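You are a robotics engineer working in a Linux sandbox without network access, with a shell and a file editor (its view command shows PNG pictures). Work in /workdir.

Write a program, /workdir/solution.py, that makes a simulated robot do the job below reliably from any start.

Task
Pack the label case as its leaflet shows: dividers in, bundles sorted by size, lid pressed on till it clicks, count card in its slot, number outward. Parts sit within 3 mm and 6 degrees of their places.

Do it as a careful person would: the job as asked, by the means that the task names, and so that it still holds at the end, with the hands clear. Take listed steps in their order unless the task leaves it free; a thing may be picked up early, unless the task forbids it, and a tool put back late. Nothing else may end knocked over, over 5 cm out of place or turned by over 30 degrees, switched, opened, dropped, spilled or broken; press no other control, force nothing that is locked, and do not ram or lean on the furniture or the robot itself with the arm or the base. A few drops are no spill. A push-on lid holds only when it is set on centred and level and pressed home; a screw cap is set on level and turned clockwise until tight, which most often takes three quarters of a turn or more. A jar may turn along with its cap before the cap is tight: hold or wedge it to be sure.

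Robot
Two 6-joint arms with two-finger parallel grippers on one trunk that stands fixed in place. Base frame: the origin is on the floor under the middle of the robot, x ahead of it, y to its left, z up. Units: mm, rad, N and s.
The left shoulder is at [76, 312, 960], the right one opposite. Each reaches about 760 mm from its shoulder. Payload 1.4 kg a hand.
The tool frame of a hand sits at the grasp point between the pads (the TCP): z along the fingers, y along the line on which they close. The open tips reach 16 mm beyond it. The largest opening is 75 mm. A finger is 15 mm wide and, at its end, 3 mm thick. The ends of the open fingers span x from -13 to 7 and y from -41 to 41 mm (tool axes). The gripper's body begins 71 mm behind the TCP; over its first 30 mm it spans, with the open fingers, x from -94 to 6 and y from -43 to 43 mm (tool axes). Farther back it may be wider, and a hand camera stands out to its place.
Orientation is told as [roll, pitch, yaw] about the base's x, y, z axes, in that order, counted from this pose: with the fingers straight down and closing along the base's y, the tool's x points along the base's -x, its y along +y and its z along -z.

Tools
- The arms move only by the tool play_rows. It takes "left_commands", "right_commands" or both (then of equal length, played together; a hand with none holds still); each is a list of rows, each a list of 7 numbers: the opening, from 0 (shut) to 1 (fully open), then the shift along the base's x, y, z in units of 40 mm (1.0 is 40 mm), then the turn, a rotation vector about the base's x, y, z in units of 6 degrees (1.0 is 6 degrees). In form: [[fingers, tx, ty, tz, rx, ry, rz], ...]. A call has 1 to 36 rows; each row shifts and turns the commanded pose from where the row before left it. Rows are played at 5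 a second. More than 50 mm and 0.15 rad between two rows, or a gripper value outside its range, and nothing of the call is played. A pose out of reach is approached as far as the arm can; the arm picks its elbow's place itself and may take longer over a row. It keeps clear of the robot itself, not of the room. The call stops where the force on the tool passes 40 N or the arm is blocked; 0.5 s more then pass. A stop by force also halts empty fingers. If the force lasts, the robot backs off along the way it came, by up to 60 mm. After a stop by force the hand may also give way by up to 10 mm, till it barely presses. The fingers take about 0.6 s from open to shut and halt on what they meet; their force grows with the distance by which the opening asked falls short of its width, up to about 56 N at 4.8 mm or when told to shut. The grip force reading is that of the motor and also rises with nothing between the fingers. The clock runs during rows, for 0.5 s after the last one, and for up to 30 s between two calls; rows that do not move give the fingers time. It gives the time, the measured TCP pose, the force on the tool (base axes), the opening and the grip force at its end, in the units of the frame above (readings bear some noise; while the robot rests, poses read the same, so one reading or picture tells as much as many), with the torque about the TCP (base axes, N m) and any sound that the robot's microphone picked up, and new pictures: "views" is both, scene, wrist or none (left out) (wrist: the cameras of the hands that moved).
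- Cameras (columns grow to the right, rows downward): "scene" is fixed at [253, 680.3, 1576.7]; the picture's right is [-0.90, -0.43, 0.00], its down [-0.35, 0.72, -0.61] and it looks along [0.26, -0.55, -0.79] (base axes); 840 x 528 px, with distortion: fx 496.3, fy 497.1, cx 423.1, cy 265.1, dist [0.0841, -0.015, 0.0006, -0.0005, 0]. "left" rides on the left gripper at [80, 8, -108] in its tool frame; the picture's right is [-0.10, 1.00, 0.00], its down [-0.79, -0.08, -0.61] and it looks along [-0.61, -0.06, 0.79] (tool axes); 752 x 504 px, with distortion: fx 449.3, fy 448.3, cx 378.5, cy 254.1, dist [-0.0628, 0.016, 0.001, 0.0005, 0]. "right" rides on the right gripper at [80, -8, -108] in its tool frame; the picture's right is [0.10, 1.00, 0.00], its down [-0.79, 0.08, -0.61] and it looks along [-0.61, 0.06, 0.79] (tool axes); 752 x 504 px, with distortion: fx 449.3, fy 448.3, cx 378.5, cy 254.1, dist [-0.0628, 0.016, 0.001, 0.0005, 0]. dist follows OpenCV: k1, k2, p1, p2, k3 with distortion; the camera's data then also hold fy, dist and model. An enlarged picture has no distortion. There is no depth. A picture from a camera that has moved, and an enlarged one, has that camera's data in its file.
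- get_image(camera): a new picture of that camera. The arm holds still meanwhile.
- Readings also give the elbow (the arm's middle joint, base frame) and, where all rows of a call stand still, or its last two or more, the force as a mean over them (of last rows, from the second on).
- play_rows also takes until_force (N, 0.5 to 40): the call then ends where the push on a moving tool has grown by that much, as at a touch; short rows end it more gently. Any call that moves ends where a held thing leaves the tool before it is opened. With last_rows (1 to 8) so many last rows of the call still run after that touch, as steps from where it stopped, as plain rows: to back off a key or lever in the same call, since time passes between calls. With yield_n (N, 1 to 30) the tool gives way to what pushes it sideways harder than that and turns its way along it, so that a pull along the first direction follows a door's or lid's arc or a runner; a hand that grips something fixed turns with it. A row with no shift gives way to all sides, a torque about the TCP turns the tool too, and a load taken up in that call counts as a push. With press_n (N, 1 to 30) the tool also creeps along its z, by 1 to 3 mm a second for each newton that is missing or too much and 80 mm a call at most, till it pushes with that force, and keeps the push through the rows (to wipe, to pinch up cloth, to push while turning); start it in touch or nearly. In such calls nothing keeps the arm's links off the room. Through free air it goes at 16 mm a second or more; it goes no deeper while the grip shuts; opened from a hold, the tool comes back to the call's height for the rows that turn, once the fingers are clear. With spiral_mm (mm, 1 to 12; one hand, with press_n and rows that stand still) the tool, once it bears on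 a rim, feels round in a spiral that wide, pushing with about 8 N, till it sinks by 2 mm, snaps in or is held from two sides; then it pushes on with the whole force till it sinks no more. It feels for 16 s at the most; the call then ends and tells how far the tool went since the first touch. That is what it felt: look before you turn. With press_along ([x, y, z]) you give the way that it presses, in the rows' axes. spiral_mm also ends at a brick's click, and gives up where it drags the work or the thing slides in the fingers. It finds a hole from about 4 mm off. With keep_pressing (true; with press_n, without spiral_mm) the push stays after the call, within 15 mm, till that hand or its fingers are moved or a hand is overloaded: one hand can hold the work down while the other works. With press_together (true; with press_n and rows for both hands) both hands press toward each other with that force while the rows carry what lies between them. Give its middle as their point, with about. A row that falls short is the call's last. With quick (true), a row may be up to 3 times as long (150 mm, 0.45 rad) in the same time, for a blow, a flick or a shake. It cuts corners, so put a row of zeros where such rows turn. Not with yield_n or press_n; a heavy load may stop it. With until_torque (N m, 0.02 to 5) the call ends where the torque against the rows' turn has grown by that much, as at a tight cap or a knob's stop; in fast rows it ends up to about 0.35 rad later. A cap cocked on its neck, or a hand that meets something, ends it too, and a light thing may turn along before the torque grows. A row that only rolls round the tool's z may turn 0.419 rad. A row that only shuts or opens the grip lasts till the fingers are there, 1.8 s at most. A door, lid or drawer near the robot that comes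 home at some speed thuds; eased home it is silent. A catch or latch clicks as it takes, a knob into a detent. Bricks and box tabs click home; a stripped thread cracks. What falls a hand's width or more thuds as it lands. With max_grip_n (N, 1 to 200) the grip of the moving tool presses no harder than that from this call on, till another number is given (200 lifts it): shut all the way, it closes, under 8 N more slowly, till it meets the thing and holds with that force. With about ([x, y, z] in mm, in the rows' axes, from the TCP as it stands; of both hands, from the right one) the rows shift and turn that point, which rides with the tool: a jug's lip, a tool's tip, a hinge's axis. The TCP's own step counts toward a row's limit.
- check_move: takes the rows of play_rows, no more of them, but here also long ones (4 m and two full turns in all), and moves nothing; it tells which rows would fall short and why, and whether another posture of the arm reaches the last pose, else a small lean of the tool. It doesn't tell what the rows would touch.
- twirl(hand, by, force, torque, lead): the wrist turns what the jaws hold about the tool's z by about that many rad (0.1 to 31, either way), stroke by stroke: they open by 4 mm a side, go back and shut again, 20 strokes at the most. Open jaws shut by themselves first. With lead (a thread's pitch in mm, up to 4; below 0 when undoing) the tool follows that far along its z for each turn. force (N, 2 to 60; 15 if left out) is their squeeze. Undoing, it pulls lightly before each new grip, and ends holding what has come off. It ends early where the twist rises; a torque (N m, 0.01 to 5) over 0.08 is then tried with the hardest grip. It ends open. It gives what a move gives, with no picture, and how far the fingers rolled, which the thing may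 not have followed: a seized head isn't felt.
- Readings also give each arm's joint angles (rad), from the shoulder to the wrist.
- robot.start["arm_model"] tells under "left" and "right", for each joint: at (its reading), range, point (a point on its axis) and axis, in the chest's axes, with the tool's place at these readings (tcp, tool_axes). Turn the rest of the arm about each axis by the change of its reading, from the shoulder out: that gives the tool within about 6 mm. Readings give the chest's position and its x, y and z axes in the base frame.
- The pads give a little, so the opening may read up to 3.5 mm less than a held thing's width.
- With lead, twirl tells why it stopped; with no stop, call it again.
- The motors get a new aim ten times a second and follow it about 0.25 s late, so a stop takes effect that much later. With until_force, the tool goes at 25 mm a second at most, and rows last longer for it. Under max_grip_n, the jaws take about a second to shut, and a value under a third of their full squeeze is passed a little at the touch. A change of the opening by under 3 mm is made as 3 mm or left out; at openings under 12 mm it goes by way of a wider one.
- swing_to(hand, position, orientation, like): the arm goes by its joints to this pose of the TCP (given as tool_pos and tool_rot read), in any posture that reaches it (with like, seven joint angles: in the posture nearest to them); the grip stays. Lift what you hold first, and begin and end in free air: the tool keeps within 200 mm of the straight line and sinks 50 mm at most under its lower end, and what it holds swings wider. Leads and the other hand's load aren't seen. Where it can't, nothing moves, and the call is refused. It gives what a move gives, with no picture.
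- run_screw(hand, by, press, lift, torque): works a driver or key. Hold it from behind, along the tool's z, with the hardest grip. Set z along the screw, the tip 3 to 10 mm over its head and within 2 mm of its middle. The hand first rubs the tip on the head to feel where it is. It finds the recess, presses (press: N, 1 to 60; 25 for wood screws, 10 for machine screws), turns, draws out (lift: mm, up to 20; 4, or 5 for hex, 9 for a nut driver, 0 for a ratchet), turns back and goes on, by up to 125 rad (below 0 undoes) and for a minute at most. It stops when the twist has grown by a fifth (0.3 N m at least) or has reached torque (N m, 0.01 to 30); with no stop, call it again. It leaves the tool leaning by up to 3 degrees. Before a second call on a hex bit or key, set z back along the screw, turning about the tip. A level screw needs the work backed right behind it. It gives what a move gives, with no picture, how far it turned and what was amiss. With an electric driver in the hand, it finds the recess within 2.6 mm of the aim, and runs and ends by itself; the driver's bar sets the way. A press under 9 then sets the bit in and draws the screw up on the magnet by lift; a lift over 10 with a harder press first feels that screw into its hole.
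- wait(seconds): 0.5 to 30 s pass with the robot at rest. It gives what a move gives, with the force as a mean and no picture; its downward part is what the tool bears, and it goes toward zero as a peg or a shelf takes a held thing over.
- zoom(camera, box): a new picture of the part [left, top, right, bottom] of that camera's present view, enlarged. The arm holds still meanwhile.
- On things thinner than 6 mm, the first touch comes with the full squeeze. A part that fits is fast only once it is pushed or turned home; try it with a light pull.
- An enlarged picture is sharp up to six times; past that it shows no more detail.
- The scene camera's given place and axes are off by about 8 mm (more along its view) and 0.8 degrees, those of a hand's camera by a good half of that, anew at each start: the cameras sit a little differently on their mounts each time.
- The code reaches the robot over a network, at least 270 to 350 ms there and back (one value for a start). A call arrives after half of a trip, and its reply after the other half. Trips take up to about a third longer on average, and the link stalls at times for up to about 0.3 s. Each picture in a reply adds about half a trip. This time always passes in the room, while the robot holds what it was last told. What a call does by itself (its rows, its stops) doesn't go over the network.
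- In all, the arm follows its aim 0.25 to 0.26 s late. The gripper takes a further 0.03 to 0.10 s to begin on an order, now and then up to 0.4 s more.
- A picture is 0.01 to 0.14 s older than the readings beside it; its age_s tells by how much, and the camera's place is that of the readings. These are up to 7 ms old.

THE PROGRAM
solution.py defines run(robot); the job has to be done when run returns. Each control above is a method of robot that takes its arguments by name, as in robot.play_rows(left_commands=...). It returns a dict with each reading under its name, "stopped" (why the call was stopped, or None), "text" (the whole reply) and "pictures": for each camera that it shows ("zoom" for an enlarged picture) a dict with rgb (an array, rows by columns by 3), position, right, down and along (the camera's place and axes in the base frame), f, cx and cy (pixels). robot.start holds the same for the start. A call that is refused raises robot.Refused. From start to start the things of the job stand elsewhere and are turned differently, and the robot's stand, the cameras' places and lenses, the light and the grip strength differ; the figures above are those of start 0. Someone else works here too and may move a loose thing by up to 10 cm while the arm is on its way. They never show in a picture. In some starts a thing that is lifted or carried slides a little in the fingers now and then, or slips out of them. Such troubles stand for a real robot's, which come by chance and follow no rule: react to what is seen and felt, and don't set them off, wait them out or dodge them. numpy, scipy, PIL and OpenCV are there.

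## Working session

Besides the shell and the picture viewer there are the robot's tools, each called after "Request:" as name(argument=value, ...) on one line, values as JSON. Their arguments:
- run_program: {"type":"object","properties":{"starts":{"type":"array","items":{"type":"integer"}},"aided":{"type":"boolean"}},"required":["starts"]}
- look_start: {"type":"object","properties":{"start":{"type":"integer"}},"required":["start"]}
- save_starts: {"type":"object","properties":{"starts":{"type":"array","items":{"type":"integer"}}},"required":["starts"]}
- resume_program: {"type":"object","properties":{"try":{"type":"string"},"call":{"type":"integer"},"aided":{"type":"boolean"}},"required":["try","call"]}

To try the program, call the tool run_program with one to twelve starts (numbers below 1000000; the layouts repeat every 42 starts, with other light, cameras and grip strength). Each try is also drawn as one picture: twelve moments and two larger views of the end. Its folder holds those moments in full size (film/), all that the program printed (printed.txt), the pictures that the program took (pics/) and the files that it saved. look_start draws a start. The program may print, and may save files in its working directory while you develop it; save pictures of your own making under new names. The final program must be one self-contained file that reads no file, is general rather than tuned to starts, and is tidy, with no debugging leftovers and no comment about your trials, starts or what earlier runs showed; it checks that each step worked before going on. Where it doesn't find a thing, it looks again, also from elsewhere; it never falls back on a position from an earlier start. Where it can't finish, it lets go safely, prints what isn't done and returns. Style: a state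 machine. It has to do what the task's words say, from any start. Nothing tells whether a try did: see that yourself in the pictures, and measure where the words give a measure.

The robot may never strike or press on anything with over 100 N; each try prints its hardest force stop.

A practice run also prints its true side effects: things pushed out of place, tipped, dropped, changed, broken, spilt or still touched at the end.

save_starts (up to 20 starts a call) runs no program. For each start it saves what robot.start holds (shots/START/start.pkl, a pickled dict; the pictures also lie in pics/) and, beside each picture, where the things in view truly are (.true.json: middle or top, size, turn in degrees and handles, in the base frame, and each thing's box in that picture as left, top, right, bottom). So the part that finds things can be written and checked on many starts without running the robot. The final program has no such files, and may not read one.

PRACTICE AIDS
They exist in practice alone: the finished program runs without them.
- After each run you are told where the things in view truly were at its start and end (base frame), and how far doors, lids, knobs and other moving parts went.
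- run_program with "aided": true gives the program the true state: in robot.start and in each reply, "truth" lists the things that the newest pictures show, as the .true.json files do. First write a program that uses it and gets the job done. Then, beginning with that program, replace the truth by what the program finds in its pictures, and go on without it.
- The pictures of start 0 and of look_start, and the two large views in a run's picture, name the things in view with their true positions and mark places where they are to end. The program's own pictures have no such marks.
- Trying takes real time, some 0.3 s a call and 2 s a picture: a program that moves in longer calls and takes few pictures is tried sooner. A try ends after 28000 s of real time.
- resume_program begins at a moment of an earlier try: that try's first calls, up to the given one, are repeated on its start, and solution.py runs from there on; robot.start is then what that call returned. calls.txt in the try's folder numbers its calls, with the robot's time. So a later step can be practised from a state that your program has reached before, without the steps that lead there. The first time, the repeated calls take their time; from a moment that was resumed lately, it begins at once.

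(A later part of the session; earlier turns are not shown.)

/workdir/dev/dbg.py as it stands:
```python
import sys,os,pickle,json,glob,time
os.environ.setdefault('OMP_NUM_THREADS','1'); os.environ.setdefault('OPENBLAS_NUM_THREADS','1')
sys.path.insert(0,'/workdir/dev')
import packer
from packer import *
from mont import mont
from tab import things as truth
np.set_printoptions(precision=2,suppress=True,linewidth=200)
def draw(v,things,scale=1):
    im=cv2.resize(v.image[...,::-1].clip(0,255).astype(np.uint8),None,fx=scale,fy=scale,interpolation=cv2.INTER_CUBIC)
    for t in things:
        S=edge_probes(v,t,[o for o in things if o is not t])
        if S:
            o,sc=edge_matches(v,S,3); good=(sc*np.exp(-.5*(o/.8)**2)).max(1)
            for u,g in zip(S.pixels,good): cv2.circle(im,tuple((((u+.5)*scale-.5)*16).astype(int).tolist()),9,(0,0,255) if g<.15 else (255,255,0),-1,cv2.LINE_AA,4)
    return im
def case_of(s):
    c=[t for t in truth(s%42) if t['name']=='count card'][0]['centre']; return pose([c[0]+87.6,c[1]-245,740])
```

```bash
cd /workdir && ls dev dev/src && cat dev/live.sh && cat dev/wrap.py && wc -l dev/packer.py
```

```text
dev:
P1.pkl
V.pkl
V2.pkl
__pycache__
a1.py
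a2.py
a3.py
b1.py
ba.pkl
ba0.py
ba1.py
ba_model.py
ba_out.pkl
build.sh
c1.py
c2.py
c3.py
c4.py
cal0.py
cal1.py
cal2.py
dbg.py
ed.py
ev.sh
ex.py
ex2.py
f0.py
f1.py
f2.py
f3.py
faces.pkl
found.pkl
hl.py
kin.py
leaf.py
live
live.sh
m2.py
m3.py
mont.py
p1.py
packer.py
plot.py
rp.py
s1.py
s2.py
seg.sh
self.pkl
self2.pkl
sh.sh
sl.py
src
src_bak1
src_bak2
src_bak3
stub.py
t1.py
t2.py
t3.py
t4.py
t4.sh
t5.py
t6.py
t7.py
t8.py
tab.py
top.py
tr.py
vis0.py
wrap.py
z1.py
z2.py
z3.py
z4.py
z5.py
z6.py
z7.py
z8.py
z9.py

dev/src:
10_geometry.py
20_parts.py
30_vision.py
40_arm.py
50_workplace.py
60_planning.py
70_packer.py
#!/bin/sh
# builds, and freezes a copy for the next batch
sh /workdir/dev/build.sh; mkdir -p /workdir/dev/live; cp /workdir/dev/packer.py /workdir/dev/wrap.py /workdir/dev/live/
cat > /workdir/solution.py <<'F'
import sys,os,importlib.util
os.environ.setdefault('OMP_NUM_THREADS','1'); os.environ.setdefault('OPENBLAS_NUM_THREADS','1'); sys.path.insert(0,'/workdir/dev')
for n in('packer','wrap'):
    s=importlib.util.spec_from_file_location(n,f'/workdir/dev/live/{n}.py'); m=sys.modules[n]=importlib.util.module_from_spec(s); s.loader.exec_module(m)
def run(robot): m.run_logged(robot)
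F
"""Development wrapper: logs states, calls and snapshots."""
from dbg import *
import contextlib,traceback,warnings
warnings.filterwarnings('ignore','Gimbal')
KIND={'divider':'divider','count card':'card','case lid':'lid','l label bundle':'red','spare label bundle':'purple','label case':'case',**{k+' label bundle':k for k in SIZES}}
class Proxy:
    def __init__(s,r): s.r=r; s.start=r.start; s.Refused=r.Refused; s.n=0; s.pics={'left':0,'right':0,'scene':0,'zoom':0}; s.truth=None; s.last=None
    def __getattr__(s,name):
        if name.startswith('__') or name=='r': raise AttributeError(name)
        def f(**kw):
            o=getattr(s.r,name)(**kw); s.n+=1
            for c in o.get('pictures',{}): s.pics[c]+=1; s.last=(c,s.pics[c],{k:v for k,v in o['pictures'][c].items() if k!='rgb'}); s.truth=o.get('truth')
            if name=='play_rows':
                h='left' if 'left_commands' in kw else 'right'; rows=np.array(kw[h+'_commands'])
                extra={k:v for k,v in o.items() if not k.startswith(('left','right','chest')) and k not in('text','stopped','clock','truth','pictures')}
                print(f"   #{s.n} t{o['clock']} {h[0]} n{len(rows)} g{rows[0,0]*75:.0f} d",rows[:,1:4].sum(0)*40,'w',o[h+'_grip_width'],o[h+'_grasp_force'],'F',o[h+'_force'],{k:v for k,v in kw.items() if 'comm' not in k} or '',('STOP '+o['stopped']) if o['stopped'] else '',('EXTRA '+str(extra)) if extra else '')
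            return o
        return f
def rv(T): return np.degrees(Rotation.from_matrix(T[:3,:3]).as_euler('xyz'))
def snap(place,arm):
    a=copy.copy(arm); a.robot=None; a.reply=None; return pickle.dumps((place,a))
def run_logged(robot,main=None):
    px=Proxy(robot); log=[]; W=None
    if 'truth' in robot.start:
        c=[t for t in robot.start['truth'] if t['name']=='green work board']
        if c: W=np.array(c[0]['centre'])+[92.6,0,0]
        c=[t for t in robot.start['truth'] if t['name']=='count card']
        if c: W=np.array(c[0]['centre'])+[87.6,-245,-20]
    P=Packer(px); obs=Workplace.observe; t0=time.time()
    def observe(self,arm):
        b=snap(self,arm); v=obs(self,arm); log.append(dict(state=b,pic=px.last,truth=px.truth,W=W,call=px.n,st=cur[0]))
        line=f'  L{len(log)-1} #{px.n} tool {arm.tool[:3,3]} lag {arm.lag[2]:.1f} case {self.case.middle[:2]} {rv(self.case.pose)[2]:.2f} '+' '.join(notes); notes.clear()
        if self.held and P.plan: d=difference(self.held.pose,P.target()); e=difference(self.in_hand,inverse(P.plan.grip)); line+=f' off {d[:3]} {np.degrees(d[3:])} slide {e[:3]} {np.degrees(e[4]):.1f}'+err(self.held)
        print(line); return v
    def err(t):
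        if W is None or not px.truth: return ''
        c=[t.middle-(np.array(u['centre'])-W-(12*Z if t.kind=='lid' else 0)) for u in px.truth if KIND.get(u['name'])==t.kind]
        return f' ERR {min(c,key=length).round(1)}' if c else ''
    notes=[]; cur=['']; fc=packer.fit_camera; ft=packer.fit_thing; fa=Workplace.find_again; ts=Workplace.take_stock; lastfit=[None]
    def fit_camera_(v,l,*a): f=fc(v,l,*a); notes.append(f'{l.kind[0]}{f.share:.2f}/{f.count}'); return f
    fr=Workplace.fit_resting
    def fr_(*a): f=lastfit[0]=fr(*a); return f
    Workplace.fit_resting=fr_
    def fit_thing_(v,k,*a):
        f=ft(v,k,*a)
        if sys._getframe(2).f_code.co_name=='find_held': notes.append(f'h{f.share:.2f}/{f.count}')
        return f
    def find_again_(self,v,t):
        p=t.pose; r=fa(self,v,t); d=difference(t.pose,p)
        if sys._getframe(1).f_code.co_name!='take_stock' or r is False: print(f'  again {t.kind} {r} {lastfit[0].share:.2f}/{lastfit[0].count} at',t.middle,rv(t.pose).round(),'moved',d[:3],np.degrees(d[3:]).round(1),err(t))
        return r
    def take_stock_(self,v,*a):
        old=list(self.things); t=time.process_time(); ts(self,v,*a)
        for t_ in self.things:
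            if t_ not in old: print('  new',t_.kind,t_.middle,rv(t_.pose).round(),t_.print_seen,err(t_))
    packer.fit_camera=fit_camera_; packer.fit_thing=fit_thing_; Workplace.observe=observe; Workplace.find_again=find_again_; Workplace.take_stock=take_stock_
    def wrap(name):
        f=getattr(P,name)
        def g():
            cur[0]=name; print(f'== {name} #{px.n} real {time.time()-t0:.0f} cpu {time.process_time():.0f}',flush=True); r=f()
            if r and r.__name__=='approach':
                p=P.plan; print(f'PLAN step {P.packed.index(None) if None in P.packed else -1} {p.thing.kind} at',p.thing.middle.round(),p.arm.side,'w',p.width,'gap',p.gap,p.deed,'cost %.2f'%p.cost,'grip',rv(p.grip@FINGERS_DOWN).round(),'skew %.0f'%np.degrees(length(difference(p.grip,p.approach)[3:])),'target',p.target[:3,3].round(),rv(p.target).round())
            return r
        g.__name__=name; setattr(P,name,g)
    import inspect,re
    src=inspect.getsource(Packer); 
    for n in re.findall(r'def (\w+)\(self\)',src[src.index('# States.'):src.index('# Actions')]): wrap(n)
    with open('out.txt','w') as f, contextlib.redirect_stdout(f):
        try: (main or Packer.run)(P)
        except Exception: traceback.print_exc(file=f)
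    pickle.dump(log,open('log.pkl','wb')); print(open('out.txt').read().splitlines()[-1][:200],P.tries)
1666 dev/packer.py
```

```bash
cd /workdir && cat dev/src/10_geometry.py dev/src/20_parts.py dev/src/30_vision.py
```

```text
"""Packs the label case: dividers, bundles by size, lid, count card.

Everything is worked out in the board frame: origin on the work board where the middle of the trough
stands at first, x away from the size stickers, y along the trough to the XL end, z up; mm and rad.
Each hand camera is located by fitting the edges of the known station to its picture, which also
calibrates the arm as the job goes on. The state machine is the class Packer at the end.
"""
import copy
import functools
import itertools
from collections import namedtuple

import cv2
import numpy as np
from scipy.spatial.transform import Rotation

# ----------------------------------------------------------------------------------- geometry

X, Y, Z = np.eye(3)
CORNERS = np.array(list(itertools.product((-1, 1), repeat=3)))
BOX_EDGES = CORNERS[[(a, b) for a in range(8) for b in range(a) if a ^ b in (1, 2, 4)]]


def pose(place=(0, 0, 0), axes=np.eye(3)):
    place, axes = np.asarray(place, float), np.asarray(axes, float)
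    T = np.zeros(np.broadcast_shapes(place.shape[:-1], axes.shape[:-2]) + (4, 4))
    T[..., :3, :3], T[..., :3, 3], T[..., 3, 3] = axes, place, 1
    return T


def turn(axis, angle=1.0):
    vector = np.asarray(angle, float)[..., None] * axis
    axes = Rotation.from_rotvec(vector.reshape(-1, 3)).as_matrix()
    return pose(axes=axes.reshape(vector.shape + (3,)))


def inverse(T):
    return np.linalg.inv(T)


def apply(T, points):
    points = np.asarray(points, float)
    shift = T[..., :3, 3] if points.ndim == 1 else T[..., None, :3, 3]
    return points @ np.swapaxes(T[..., :3, :3], -1, -2) + shift


def nudged(T, step):
    """T shifted by step[:3] and turned about its own origin by the rotation vector step[3:]."""
    return pose(T[..., :3, 3] + step[..., :3], (turn(step[..., 3:]) @ T)[..., :3, :3])


def difference(A, B):
    """The step that nudges B onto A."""
    shift, rotation = A[..., :3, 3] - B[..., :3, 3], A[..., :3, :3] @ np.swapaxes(B[..., :3, :3], -1, -2)
    return np.concatenate([shift, Rotation.from_matrix(rotation.reshape(-1, 3, 3)).as_rotvec().reshape(shift.shape)], -1)


def length(vectors):
    return np.linalg.norm(vectors, axis=-1)


def levelled(T):
    """T set down on the board, with only its turn about z kept."""
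    return pose(T[:3, 3] * (1, 1, 0)) @ turn(Z, np.arctan2(T[1, 0], T[0, 0]))


def spread(shift, angle, frame=np.eye(4)):
    """Covariance of a pose with these standard deviations along and about the frame's axes."""
    axes = np.kron(np.eye(2), frame[:3, :3])
    return axes @ np.diag(np.r_[np.ones(3) * shift, np.ones(3) * angle] ** 2) @ axes.T


# -------------------------------------------------------------------------------------- parts

COLOURS = dict(bench=(165, 161, 154), mat=(70, 110, 89), case=(182, 181, 181), wood=(158, 116, 74),
               cloth=(54, 54, 54), white=(220, 215, 206), card=(195, 160, 28), glass=(192, 195, 196),
               xl=(88, 152, 97), xxl=(82, 127, 186), xxxl=(205, 130, 53), red=(180, 64, 58),
               purple=(145, 110, 190), gloom=(40, 27, 14))
SIZES = ("xl", "xxl", "xxxl")
BUNDLES = SIZES + ("red", "purple")
UNKNOWN = "cloth"  # A bundle that lies so that its coloured band doesn't show.
PLATES = ("divider", "card")

BOARD_HEIGHT = 740.0
BOARD_X, BOARD_Y, BENCH = (-257.3, 71.6), (-319.5, 319.5), -10.0
FLOOR, LEDGE, RIM, CARD_RIM, HOLDER_RIM, LEAD_IN = 4.0, 7.9, 17.0, 15.0, 11.0, 1.2
STICKER_X, STICKER_Y = -45.65, dict(xl=110.9, xxl=28.15, xxxl=-55.1)
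DIVIDER_Y = (-20.2, 76.6)
BUNDLE_Y = dict(xl=(96.7, 125.1), xxl=(56.6, 28.2, -0.2), xxxl=(-40.1, -68.5, -96.9, -125.3))
CARD_SLOT = (-50.6, -116.3)
HOLDERS = {(-87.6, 245.0): "card", (-32.6, 245.0): "divider", (22.4, 245.0): "divider"}

Step = namedtuple("Step", "kind goal")
STEPS = ([Step("divider", pose((0, y, FLOOR + 13))) for y in DIVIDER_Y]
         + [Step(size, pose((0, y, FLOOR + 12))) for size in SIZES for y in BUNDLE_Y[size]]
         + [Step("lid", pose((0, 0, LEDGE + 12.3))), Step("card", pose((*CARD_SLOT, FLOOR + 20)) @ turn(Z, np.pi / 2))])

Box = namedtuple("Box", "material pose half")


def box(material, x, y, z):
    spans = np.sort([x, y, z])
    return Box(material, pose(spans.mean(1)), np.ptp(spans, axis=1) / 2)


def walls(material, middle, outer, inner, z):
    (x, y), found = middle, []
    for s in (-1, 1):
        found.append(box(material, (x + s * inner[0], x + s * outer[0]), (y - outer[1], y + outer[1]), z))
        found.append(box(material, (x - outer[0], x + outer[0]), (y + s * inner[1], y + s * outer[1]), z))
    return found


def bevel(material, middle, axis, half_length, size):
    """A square bar standing on one edge: the lead-in of a rib or a wall, or a cut corner."""
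    return Box(material, pose(middle) @ turn(axis, np.pi / 4), np.where(axis, half_length, size / 2 ** 0.5))


def pocket(material, middle, outer, inner, z):
    """Four walls with a lead-in round their inner top edge."""
    (x, y), (wide, long), neck = middle, np.add(inner, LEAD_IN), z[1] - LEAD_IN
    found = walls(material, middle, outer, inner, (z[0], neck)) + walls(material, middle, outer, (wide, long), (neck, z[1]))
    for s in (-1, 1):
        found.append(bevel(material, (x + s * wide, y, neck), Y, long, LEAD_IN))
        found.append(bevel(material, (x, y + s * long, neck), X, wide, LEAD_IN))
    return found


def board_boxes():
    found = [box("mat", BOARD_X, BOARD_Y, (-0.5, 0)), box("wood", BOARD_X, BOARD_Y, (BENCH, -0.1))]
    for (x, y), kind in HOLDERS.items():
        wide, long = dict(card=(1.5, 22.8), divider=(1.85, 24.3))[kind]
        found += pocket("wood", (x, y), (8, 29.05), (wide, long), (0, HOLDER_RIM))
        found.append(box("gloom", (x - wide, x + wide), (y - long, y + long), (9.4, 9.6)))
    return found


def case_boxes():
    found = [box("case", (-59.7, 31.55), (-148.2, 148.2), (0, FLOOR))]
    found += walls("case", (0, 0), (31.7, 148.2), (26, 143), (1, LEDGE))
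    found += pocket("case", (0, 0), (26.65, 143.45), (23.55, 140.2), (FLOOR, RIM))
    found += pocket("case", CARD_SLOT, (6.0, 27.05), (1.45, 22.75), (FLOOR, CARD_RIM))
    for y, side, end in itertools.product(DIVIDER_Y, (-3.4, 3.4), (-1, 1)):
        found.append(box("case", (end * 19.6, end * 24), (y + side - 1.53, y + side + 1.53), (FLOOR, RIM - 1.15)))
        found.append(bevel("case", (end * 21.8, y + side, RIM - 1.15), X, 2.2, 1.53))
    for size, y in STICKER_Y.items():
        found.append(box(size, (STICKER_X - 10.05, STICKER_X + 10.05), (y - 24.05, y + 24.05), (FLOOR, FLOOR + 0.2)))
    return found


SHAPES = {size: [box("cloth", (-22.1, 22.1), (-13.9, 13.9), (-11.6, 11.6)), box(size, (-22.4, 22.4), (-8.9, 8.9), (-12, 12))]
          for size in BUNDLES + (UNKNOWN,)}
SHAPES.update(divider=[box("white", (-23.1, 23.1), (-1.2, 1.2), (-11.3, 11.3)), box("white", (-21.4, 21.4), (-1.2, 1.2), (-13, 13)),
                       *(bevel("white", (x, 0, z), Y, 1.2, 1.7) for x in (-21.4, 21.4) for z in (-11.3, 11.3))],
              card=[box("card", (-22, 22), (-1, 1), (-20, 20))],
              lid=[box("glass", (-30.4, 30.4), (-147.1, 147.1), (-12.2, 12.2)), box("case", (-6.8, 6.8), (-27.6, 27.6), (12.2, 35.6))],
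              robot=[box("cloth", (-100, 150), (-600, 600), (830, 853))],
              board=board_boxes(), case=case_boxes(), station=board_boxes() + case_boxes())


class Thing:
    """A rigid thing made of boxes. A bundle's print is on its +z face, the card's on its +y face."""

    def __init__(self, kind, where):
        self.kind, self.pose, self.print_seen, self.packed = kind, where, False, False
        boxes = SHAPES[kind]
        self.frames = np.array([b.pose for b in boxes])
        self.halves = np.array([b.half for b in boxes])
        self.colours = np.array([COLOURS[b.material] for b in boxes], float)
        self.clear = np.array([b.material == "glass" for b in boxes])
        self.half = self.halves.max(0)
        top_only = BOX_EDGES[(BOX_EDGES[:, :, 2] > 0).all(1)]
        self.edges = np.concatenate([apply(b.pose, (BOX_EDGES if b.half[2] > 0.3 else top_only) * b.half)
                                     for b in boxes])

    @property
    def middle(self):
        return self.pose[:3, 3]

    def reach(self, where, direction=Z):
        """How far the thing extends from its middle in a direction, when posed so."""
        return np.abs(direction @ where[..., :3, :3]) @ self.half

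    def outline(self):
        """Points along the edges of its main box, in its own axes."""
        ends = apply(self.frames[0], BOX_EDGES * self.half)
        return np.concatenate([np.linspace(a, b, 2 + int(length(b - a) / 12)) for a, b in ends])

    def twins(self):
        """The turns that leave it as good as unchanged."""
        axes = dict(card=[], divider=[X, Y, Z]).get(self.kind, [Z])
        return np.array([np.eye(4)] + [turn(axis, np.pi) for axis in axes])


class Solids:
    """The boxes of several things, for casting rays at. A lid that is packed counts as opaque unless see_in is set."""

    def __init__(self, things, see_in=True):
        self.frames = np.concatenate([t.pose @ t.frames for t in things])
        self.halves = np.concatenate([t.halves for t in things])
        self.colours = np.concatenate([t.colours for t in things])
        self.clear = np.concatenate([t.clear & (see_in or not t.packed) for t in things])

    def cast(self, eye, rays):
        """For each unit ray: the distance to the first opaque box, its normal there, and the colour seen."""
        axes, rows = self.frames[:, :3, :3], np.arange(len(rays))
        start = np.einsum("mji,mj->im", axes, eye - self.frames[:, :3, 3]).astype(np.float32)[:, None]
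        slope = (rays @ axes.transpose(2, 1, 0) + 1e-9).astype(np.float32)
        middle, half = -start / slope, self.halves.T.astype(np.float32)[:, None] / np.abs(slope)
        entry = middle - half
        distance = entry.max(0)
        distance[(distance > (middle + half).min(0)) | (distance < 0)] = np.inf

        def first(allowed):
            masked = np.where(allowed, distance, np.inf)
            index = masked.argmin(1)
            face, hit = entry[:, rows, index].argmax(0), np.isfinite(masked[rows, index])[:, None]
            normal = np.where(hit, -np.sign(slope[face, rows, index])[:, None] * axes[index, :, face], Z)
            colour = np.where(hit, self.colours[index], COLOURS["bench"])
            return masked[rows, index], normal, colour * (0.53 + 0.47 * np.maximum(normal[:, 2:], 0))

        depth, normal, seen = first(~self.clear)
        if self.clear.any():
            glass_depth, _, glass = first(self.clear)
            seen += 0.28 * (glass_depth < depth)[:, None] * (glass - seen)
        return depth, normal, seen


# ------------------------------------------------------------------------------------- vision

# One finger's outline as the hand camera sees it (tool axes, y from the pad outwards): up the
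# outer edge, over the tip and down the far edge of the pad.
FINGER = np.array([[6.04, 22.87, -49.0], [5.98, 13.22, -25.75], [5.88, 7.56, -11.94], [5.71, 6.13, -3.3],
                   [5.91, 2.59, 15.5], [5.0, 0.15, 15.57], [-5.22, 0.04, 15.21], [-17.84, 0.05, 1.17],
                   [-32.99, 1.1, -15.45], [-44.75, 1.91, -28.38]])

Probes = namedtuple("Probes", "points pixels normals contrast shaded")
Fit = namedtuple("Fit", "pose information share count")


def contrast(before, after):
    return np.log((after + 15) / (before + 15))


def hue_and_brightness(change):
    return change - change.mean(-1, keepdims=True), change.mean(-1)


def chroma(rgb):
    logs = np.log(np.asarray(rgb, np.float32) + 10)
    return logs - logs.mean(-1, keepdims=True)


class View:
    """A picture, with the pose that its camera is believed to have."""

    def __init__(self, picture):
        self.image = cv2.GaussianBlur(np.asarray(picture["rgb"], np.float32), (0, 0), 0.7)
        self.size = np.array(self.image.shape[1::-1])
        self.lens = np.array([[picture["f"], 0, picture["cx"]],
                              [0, picture.get("fy", picture["f"]), picture["cy"]], [0, 0, 1.0]])
        self.distortion = np.array(picture.get("dist", np.zeros(5)), float)
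        axes = Rotation.from_matrix(np.c_[picture["right"], picture["down"], picture["along"]]).as_matrix()
        self.pose = pose(picture["position"], axes)
        self.free = np.ones(self.image.shape[:2], np.uint8)

    @property
    def eye(self):
        return self.pose[:3, 3]

    def project(self, points):
        local = (points - self.eye) @ self.pose[:3, :3]
        depth = np.maximum(local[..., 2], 0.1)
        x, y, (k1, k2, p1, p2) = local[..., 0] / depth, local[..., 1] / depth, self.distortion[:4]
        r = np.minimum(x * x + y * y, 2.5)
        gain = 1 + k1 * r + k2 * r * r + 2 * p1 * np.clip(y, -2, 2) + 2 * p2 * np.clip(x, -2, 2)
        return np.stack([x * gain + p2 * r, y * gain + p1 * r], -1) * np.diag(self.lens)[:2] + self.lens[:2, 2]

    def rays(self, pixels):
        flat = cv2.undistortPoints(np.asarray(pixels, float).reshape(-1, 1, 2), self.lens, self.distortion)[:, 0]
        rays = np.c_[flat, np.ones(len(flat))] @ self.pose[:3, :3].T
        return rays / length(rays)[:, None]

    def on_level(self, pixel, z):
        ray = self.rays(pixel)[0]
        return self.eye + ray * (z - self.eye[2]) / min(ray[2], -0.01)

    def shows(self, pixels):
        inside = ((pixels > 4) & (pixels < self.size - 5)).all(-1)
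        index = np.clip(pixels, 0, self.size - 1).astype(int)
        return inside & (self.free[index[..., 1], index[..., 0]] > 0)

    def colours(self, pixels):
        grid = pixels.astype(np.float32).reshape(len(pixels), -1, 2)
        found = cv2.remap(self.image, grid, None, cv2.INTER_LINEAR, borderMode=cv2.BORDER_REPLICATE)
        return found.reshape(pixels.shape[:-1] + (3,))

    def hide_hand(self, tool, opening):
        """Marks the part of the picture that the hand's own fingers and body cover."""
        root = [[-80, 2, -60], [6, 2, -66], [6, 29, -66], [6, 28, -56]]
        outlines = [(np.r_[FINGER, root] + Y * opening / 2) * (1, side, 1) for side in (-1, 1)]
        outlines.append(np.array([[7, -45, -62], [7, 45, -62], [7, 45, -90], [7, -45, -90]]))
        covered = np.zeros_like(self.free)
        for outline in outlines:
            cv2.fillPoly(covered, [self.project(apply(tool, outline)).round().astype(np.int32)], 1)
        self.free = 1 - cv2.dilate(covered, np.ones((9, 9)))

    def balanced(self):
        """The picture, tinted so that the green board has its usual colour."""
        rgb = self.image[::4, ::4].reshape(-1, 3)
        mat = rgb[length(chroma(rgb) - chroma(COLOURS["mat"])) < 0.17]
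        return self.image * np.float32(COLOURS["mat"] / np.median(mat, 0) if len(mat) > 200 else 1)

    def materials(self):
        """A mask for each material, from the colour of each pixel."""
        rgb, names = self.balanced, BUNDLES + ("card", "mat", "wood", "case")
        hues, known = chroma(rgb), chroma([COLOURS[name] for name in names])
        nearest = (hues @ known.T - (known ** 2).sum(1) / 2).argmax(-1)
        masks = {name: nearest == index for index, name in enumerate(names)}
        brightness = rgb.max(-1)
        masks["cloth"] = (masks["case"] & (brightness < 75)) | (brightness < 28)
        masks["white"] = masks["case"] & (brightness > 85) & (length(hues - known[-1]) < 0.11)
        return {name: mask & (self.free > 0) for name, mask in masks.items()}


def edge_probes(view, thing, others):
    """Points on the thing's edges that should show, with the change of colour expected across each."""
    ends = apply(thing.pose, thing.edges)
    spans = ends[:, 1] - ends[:, 0]
    pixels_per_mm = view.lens[0, 0] / np.maximum(length(ends.mean(1) - view.eye), 90)
    sizes = length(spans) * pixels_per_mm
    counts = np.clip(sizes / 8, 1 if len(ends) > 100 else np.clip(sizes / 2.5, 1, 12), 100).astype(int)
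    edge = np.repeat(np.arange(len(ends)), counts)
    along = (np.arange(len(edge)) - (np.cumsum(counts) - counts)[edge] + 0.5) / counts[edge]
    points = ends[edge, 0] + along[:, None] * spans[edge]
    pixels = view.project(points)
    tangents = (view.project(points + 0.001 * spans[edge]) - pixels) * 1000
    keep = view.shows(pixels) & (length(tangents) * np.minimum(along, 1 - along) > 2)
    solids = Solids([thing] + others)
    sight = points[keep] - view.eye
    depths = Solids([thing] + others, thing.kind != "case").cast(view.eye, sight / length(sight)[:, None])[0]
    keep[keep] = depths > length(sight) - 0.15
    if keep.sum() < 8:
        return None
    points, pixels, tangents = points[keep], pixels[keep], tangents[keep]
    normals = tangents[:, ::-1] * (-1, 1) / length(tangents)[:, None]
    (_, facing_a, seen_a), (_, facing_b, seen_b) = (solids.cast(view.eye, view.rays(pixels + k * normals)) for k in (-1.5, 1.5))
    change, shaded = contrast(seen_a, seen_b), np.minimum(facing_a[:, 2], facing_b[:, 2]) < 0.6
    keep = length(change) > 0.06
    if keep.sum() < 8:
        return None
    return Probes(points[keep], pixels[keep], normals[keep], change[keep], shaded[keep])


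def finger_probes(view, tool, opening):
    points, normals = [], []
    for side, k in itertools.product((-1, 1), range(len(FINGER) - 1)):
        a, b = apply(tool, (FINGER[k:k + 2] + Y * opening / 2) * (1, side, 1))
        tangent = view.project(b) - view.project(a)
        count = max(6, int(length(tangent) / 5))
        along = np.linspace(0.05, 0.95, count) if length(b - a) > 5 else np.linspace(0.4, 0.6, count)
        points.append(a + along[:, None] * (b - a))
        normals.append(np.tile(side * tangent[::-1] * (-1, 1) / length(tangent), (count, 1)))
    points = np.concatenate(points)
    return Probes(points, view.project(points), np.concatenate(normals), np.full(points.shape, 0.8),
                  np.ones(len(points), bool))


def edge_matches(view, probes, radius):
    """For each probe, the offsets along its normal of the likeliest edges, and their scores."""
    steps = np.arange(-radius - 3, radius + 4)
    lines = probes.pixels[:, None] + steps[:, None] * probes.normals[:, None]
    across = probes.normals[:, None, ::-1] * (1, -1)
    profile = sum(view.colours(lines + k * across) for k in (-1.5, 0, 1.5)) / 3
    slope = length(profile[:, 2:] - profile[:, :-2])
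    before, here, after = slope[:, 1:-3], slope[:, 2:-2], slope[:, 3:-1]
    hue, brightness = hue_and_brightness(contrast(profile[:, 1:-5], profile[:, 5:-1]))
    due_hue, due_brightness = hue_and_brightness(0.85 * probes.contrast[:, None])
    shaded = probes.shaded[:, None]
    misfit = (length(hue - due_hue) / (0.03 + 0.4 * length(due_hue) + 0.03 * shaded)) ** 2
    misfit += ((brightness - due_brightness) / (0.1 + 0.35 * np.abs(due_brightness) + 0.5 * length(due_hue) + 0.15 * shaded)) ** 2
    strength = np.minimum(np.hypot(2.5 * length(hue), brightness) / np.minimum(np.hypot(2.5 * length(due_hue), due_brightness), 0.15), 1)
    scores = np.exp(-0.5 * misfit) * strength ** 2 * ((here > before) & (here >= after) & (here > 3))
    offsets = steps[3:-3] + np.clip(0.5 * (before - after) / np.minimum(before - 2 * here + after, -1e-6), -1, 1)
    best = np.argsort(-scores, 1)[:, :5]
    return np.take_along_axis(offsets, best, 1), np.take_along_axis(scores, best, 1)


def fit_pose(view, probe, expected, covariance, radius, start=None, camera=False):
    """Fits a pose so that the edges given by probe(pose) fall on edges of the picture.

    The pose is a thing's, or with camera=True the view's own. It is drawn towards the expected
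    one as the covariance allows; edges are first sought within radius pixels.
    """
    current, stiffness = expected if start is None else start, np.linalg.inv(covariance)
    radii = [int(r) for r in (radius, radius / 2, radius / 5) if r >= 5] + [4, 3]
    for radius in radii:
        probes = probe(current)
        if probes is None:
            return Fit(expected, np.zeros((6, 6)), 0.0, 0)
        moved = view.project(probes.points + 0.05 * np.eye(3)[:, None]) - probes.pixels
        slopes = (moved * probes.normals).sum(2).T / 0.05
        slopes = np.c_[slopes, np.cross(probes.points - current[:3, 3], slopes)] * (-1 if camera else 1)
        offsets, scores = edge_matches(view, probes, radius)
        pull, step = stiffness @ difference(current, expected), np.zeros(6)
        for blur in np.geomspace(0.6 * radius, max(0.6, radius / 10), 14):
            votes = scores * np.exp(-0.5 * ((offsets - (slopes @ step)[:, None]) / blur) ** 2)
            total = votes.sum(1)
            weights = total / (total + 0.08) * np.sqrt(scores.max(1))
            weighted = slopes.T * weights / (2 * blur) ** 2
            targets = (votes * offsets).sum(1) / (total + 1e-12)
            step = np.linalg.solve(weighted @ slopes + stiffness, weighted @ targets - pull)
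        current = nudged(current, step)
    hue, brightness = hue_and_brightness(probes.contrast)
    matched = weights[np.hypot(2.5 * length(hue), brightness) > 0.15] > 0.35
    return Fit(current, weighted @ slopes, float(matched.sum() / max(len(matched), 1)), len(matched))


def fit_camera(view, landmark, others, expected, covariance, radius):
    def probe(where):
        trial.pose = where
        return edge_probes(trial, landmark, others)

    trial = copy.copy(view)
    return fit_pose(trial, probe, expected, covariance, radius, camera=True)


def fit_thing(view, kind, expected, others, covariance, radius):
    """Fits a thing close to where it is expected, and from farther off if that matches clearly better."""
    near, far = (fit_pose(view, lambda where: edge_probes(view, Thing(kind, where), others), expected, covariance, r)
                 for r in (4, radius))
    return far if far.share > near.share + 0.03 else near


def loosened(fit, covariance):
    return fit._replace(information=fit.information @ np.linalg.inv(np.eye(6) + covariance @ fit.information))


def merged(fits):
    first, information = fits[0].pose, sum(fit.information for fit in fits)
    pull = sum(fit.information @ difference(fit.pose, first) for fit in fits)
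    step = np.linalg.solve(information + np.linalg.inv(spread(30, 0.1)), pull)
    return fits[0]._replace(pose=nudged(first, step), information=information)


def blobs(mask, least):
    """The middles and areas of the patches of a mask, largest first."""
    mask = cv2.morphologyEx(mask.astype(np.uint8), cv2.MORPH_CLOSE, np.ones((3, 3)))
    _, _, stats, middles = cv2.connectedComponentsWithStats(cv2.morphologyEx(mask, cv2.MORPH_OPEN, np.ones((3, 3))))
    return sorted(((m, s[4]) for m, s in zip(middles[1:], stats[1:]) if s[4] >= least), key=lambda b: -b[1])


def find_case(view, model, contents=()):
    """Seeks the size stickers in a view whose frame has z = 0 on the board.

    Returns the case's rough pose in that frame and the camera's fit in the case's own frame, or None.
    """
    def agreement(case, material, points):
        pixels = view.project(apply(case, points))
        shown = view.materials[material][tuple(pixels[view.shows(pixels)].astype(int).T[::-1])]
        return (shown.sum() + 1) / (len(shown) + 2)

    marks = {size: [(STICKER_X + x, middle + y, FLOOR) for x in (-7, 7) for y in range(-20, 21, 5)]
             for size, middle in STICKER_Y.items()}
    marks["case"] = [(STICKER_X + x, y, FLOOR) for x in (-7, 0, 7) for y in (-22, -13, -4, 60, 70, 79)]
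    marks["mat"] = [(x, y, 0) for x in (-85, -72, 60) for y in range(-200, 201, 20)]
    spots = {size: [view.on_level(m, FLOOR) for m, _ in blobs(view.materials[size], 20)[:10]] for size in SIZES}
    guesses = []
    for first, second in itertools.combinations(SIZES, 2):
        for a, b in itertools.product(spots[first], spots[second]):
            if abs(length(a - b) / (STICKER_Y[first] - STICKER_Y[second]) - 1) < 0.25:
                middle = (STICKER_X, (STICKER_Y[first] + STICKER_Y[second]) / 2, FLOOR)
                guesses.append(pose((a + b) / 2) @ turn(Z, np.arctan2(b[0] - a[0], a[1] - b[1])) @ inverse(pose(middle)))
    guesses.sort(key=lambda case: -sum(agreement(case, *mark) for mark in marks.items()))
    found = [(case, fit_camera(view, Thing(model, pose()), list(contents), inverse(case) @ view.pose, spread(30, 0.08), 40))
             for case in guesses[:3]]
    return max((f for f in found if f[1].share > 0.5 and f[1].count > 120), key=lambda f: f[1].share, default=None)


def resting_turns(kind):
    """The ways in which a thing of this kind may be found lying, flat or propped on an edge."""
    half_turn, full_turn = (turn(Z, np.radians(np.arange(0, end, 10))) for end in (180, 360))
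    if kind == UNKNOWN:
        return half_turn @ turn(X, np.pi / 2)
    if kind in BUNDLES:
        return np.concatenate([half_turn, half_turn @ turn(X, np.pi / 2), half_turn @ turn(Y, np.pi / 2),
                               full_turn @ turn(X, 0.4), full_turn @ turn(Y, 0.35)])
    return np.concatenate([half_turn @ turn(X, np.pi / 2), half_turn, full_turn @ turn(X, 0.9)])


def match_patch(view, kind, pixel, height):
    """The few poses of a thing that would best explain the coloured patch at a pixel."""
    middle = view.on_level(pixel, height)
    shrink = min(1.0, length(middle - view.eye) / view.lens[0, 0])
    boxes = SHAPES[kind][:2 if kind in BUNDLES else 1]
    crop = np.array([[shrink, 0, 64 - shrink * pixel[0]], [0, shrink, 64 - shrink * pixel[1]]])
    evidence = [cv2.warpAffine((2 * view.materials[b.material].astype(np.float32) - 1) * view.free, crop, (128, 128))
                for b in boxes]
    found = []
    for turned in resting_turns(kind):
        where = pose(middle) @ turned
        eye, drawing = apply(inverse(where), view.eye), np.zeros((80, 80), np.uint8)
        for index, b in enumerate(boxes):
            corners = ((view.project(apply(where, CORNERS * b.half)) - pixel) * shrink + 40).round().astype(np.int32)
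            for axis in (0, 2) if index else (0, 1, 2):
                if abs(eye[axis]) > b.half[axis]:
                    cv2.fillConvexPoly(drawing, cv2.convexHull(corners[CORNERS[:, axis] * eye[axis] > 0]), index + 1)
        scores = [cv2.matchTemplate(e, (drawing == index + 1).astype(np.float32), cv2.TM_CCORR) * (index + 1)
                  for index, e in enumerate(evidence)]
        _, best, _, at = cv2.minMaxLoc(sum(scores) * (scores[0] > 0))
        found.append((best, pose(view.on_level(pixel + (np.array(at) - 24) / shrink, height)) @ turned))
    return [where for score, where in sorted(found, key=lambda f: -f[0])[:3] if score > 100]


def match_lid(view, bare):
    """The pose of the lid that would best explain where the bare board looks paler than elsewhere."""
    green, half, cell = chroma(COLOURS["mat"]), SHAPES["lid"][0].half, 3
    paleness = (np.clip(1 - chroma(view.balanced) @ green / (green @ green), 0, 0.5) - 0.2) * bare * view.free
    grid = np.moveaxis(np.mgrid[-480:300:cell, -480:480:cell, 2 * half[2]:2 * half[2] + 1], 0, -1)[:, :, 0]
    evidence = cv2.remap(paleness.astype(np.float32), view.project(grid).astype(np.float32), None, cv2.INTER_LINEAR)
    found = []
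    for turned in turn(Z, np.radians(np.arange(0, 180, 2))):
        drawing = np.zeros((111, 111), np.float32)
        for border, value in ((12, -1), (0, 1)):
            corners = apply(turned, CORNERS * (half + border))[:, 1::-1] / cell + 55
            cv2.fillConvexPoly(drawing, cv2.convexHull(corners.round().astype(np.int32)), value)
        _, best, _, (column, row) = cv2.minMaxLoc(cv2.matchTemplate(evidence, drawing, cv2.TM_CCORR))
        found.append((best, pose(grid[row + 55, column + 55] - half[2] * Z) @ turned))
    return [where for score, where in sorted(found, key=lambda f: -f[0])[:1] if score > 150]


def shows_print(view, thing, axis, others):
    """Whether the thing's face on this axis that is turned to the camera is printed; None if it can't be told."""
    eye = apply(inverse(thing.pose), view.eye)
    side = np.sign(eye[axis]) * thing.half[axis]
    reach = (4, 16)[axis == 1]
    grid = [np.insert([a, b], axis, side) for b in np.linspace(-reach, reach, 9) for a in np.arange(-18.0, 19)]
    points = apply(thing.pose, grid)
    sight, pixels = points - view.eye, view.project(points)
    shown = view.shows(pixels) & (Solids(others).cast(view.eye, sight / length(sight)[:, None])[0] > length(sight))
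    steepness = (abs(eye[axis]) - abs(side)) / length(eye)
    if steepness < 0.25 or shown.mean() < 0.7:
        return None
    brightness = (np.log(view.colours(pixels).mean(1) + 5) * shown).reshape(9, -1)
    strokes = np.percentile(cv2.morphologyEx(brightness, cv2.MORPH_BLACKHAT, np.ones((1, 9))).ravel()[shown], 90)
    if strokes > 0.09:
        return True
    return False if strokes < 0.055 and steepness * view.lens[0, 0] > 0.7 * length(eye) else None
```

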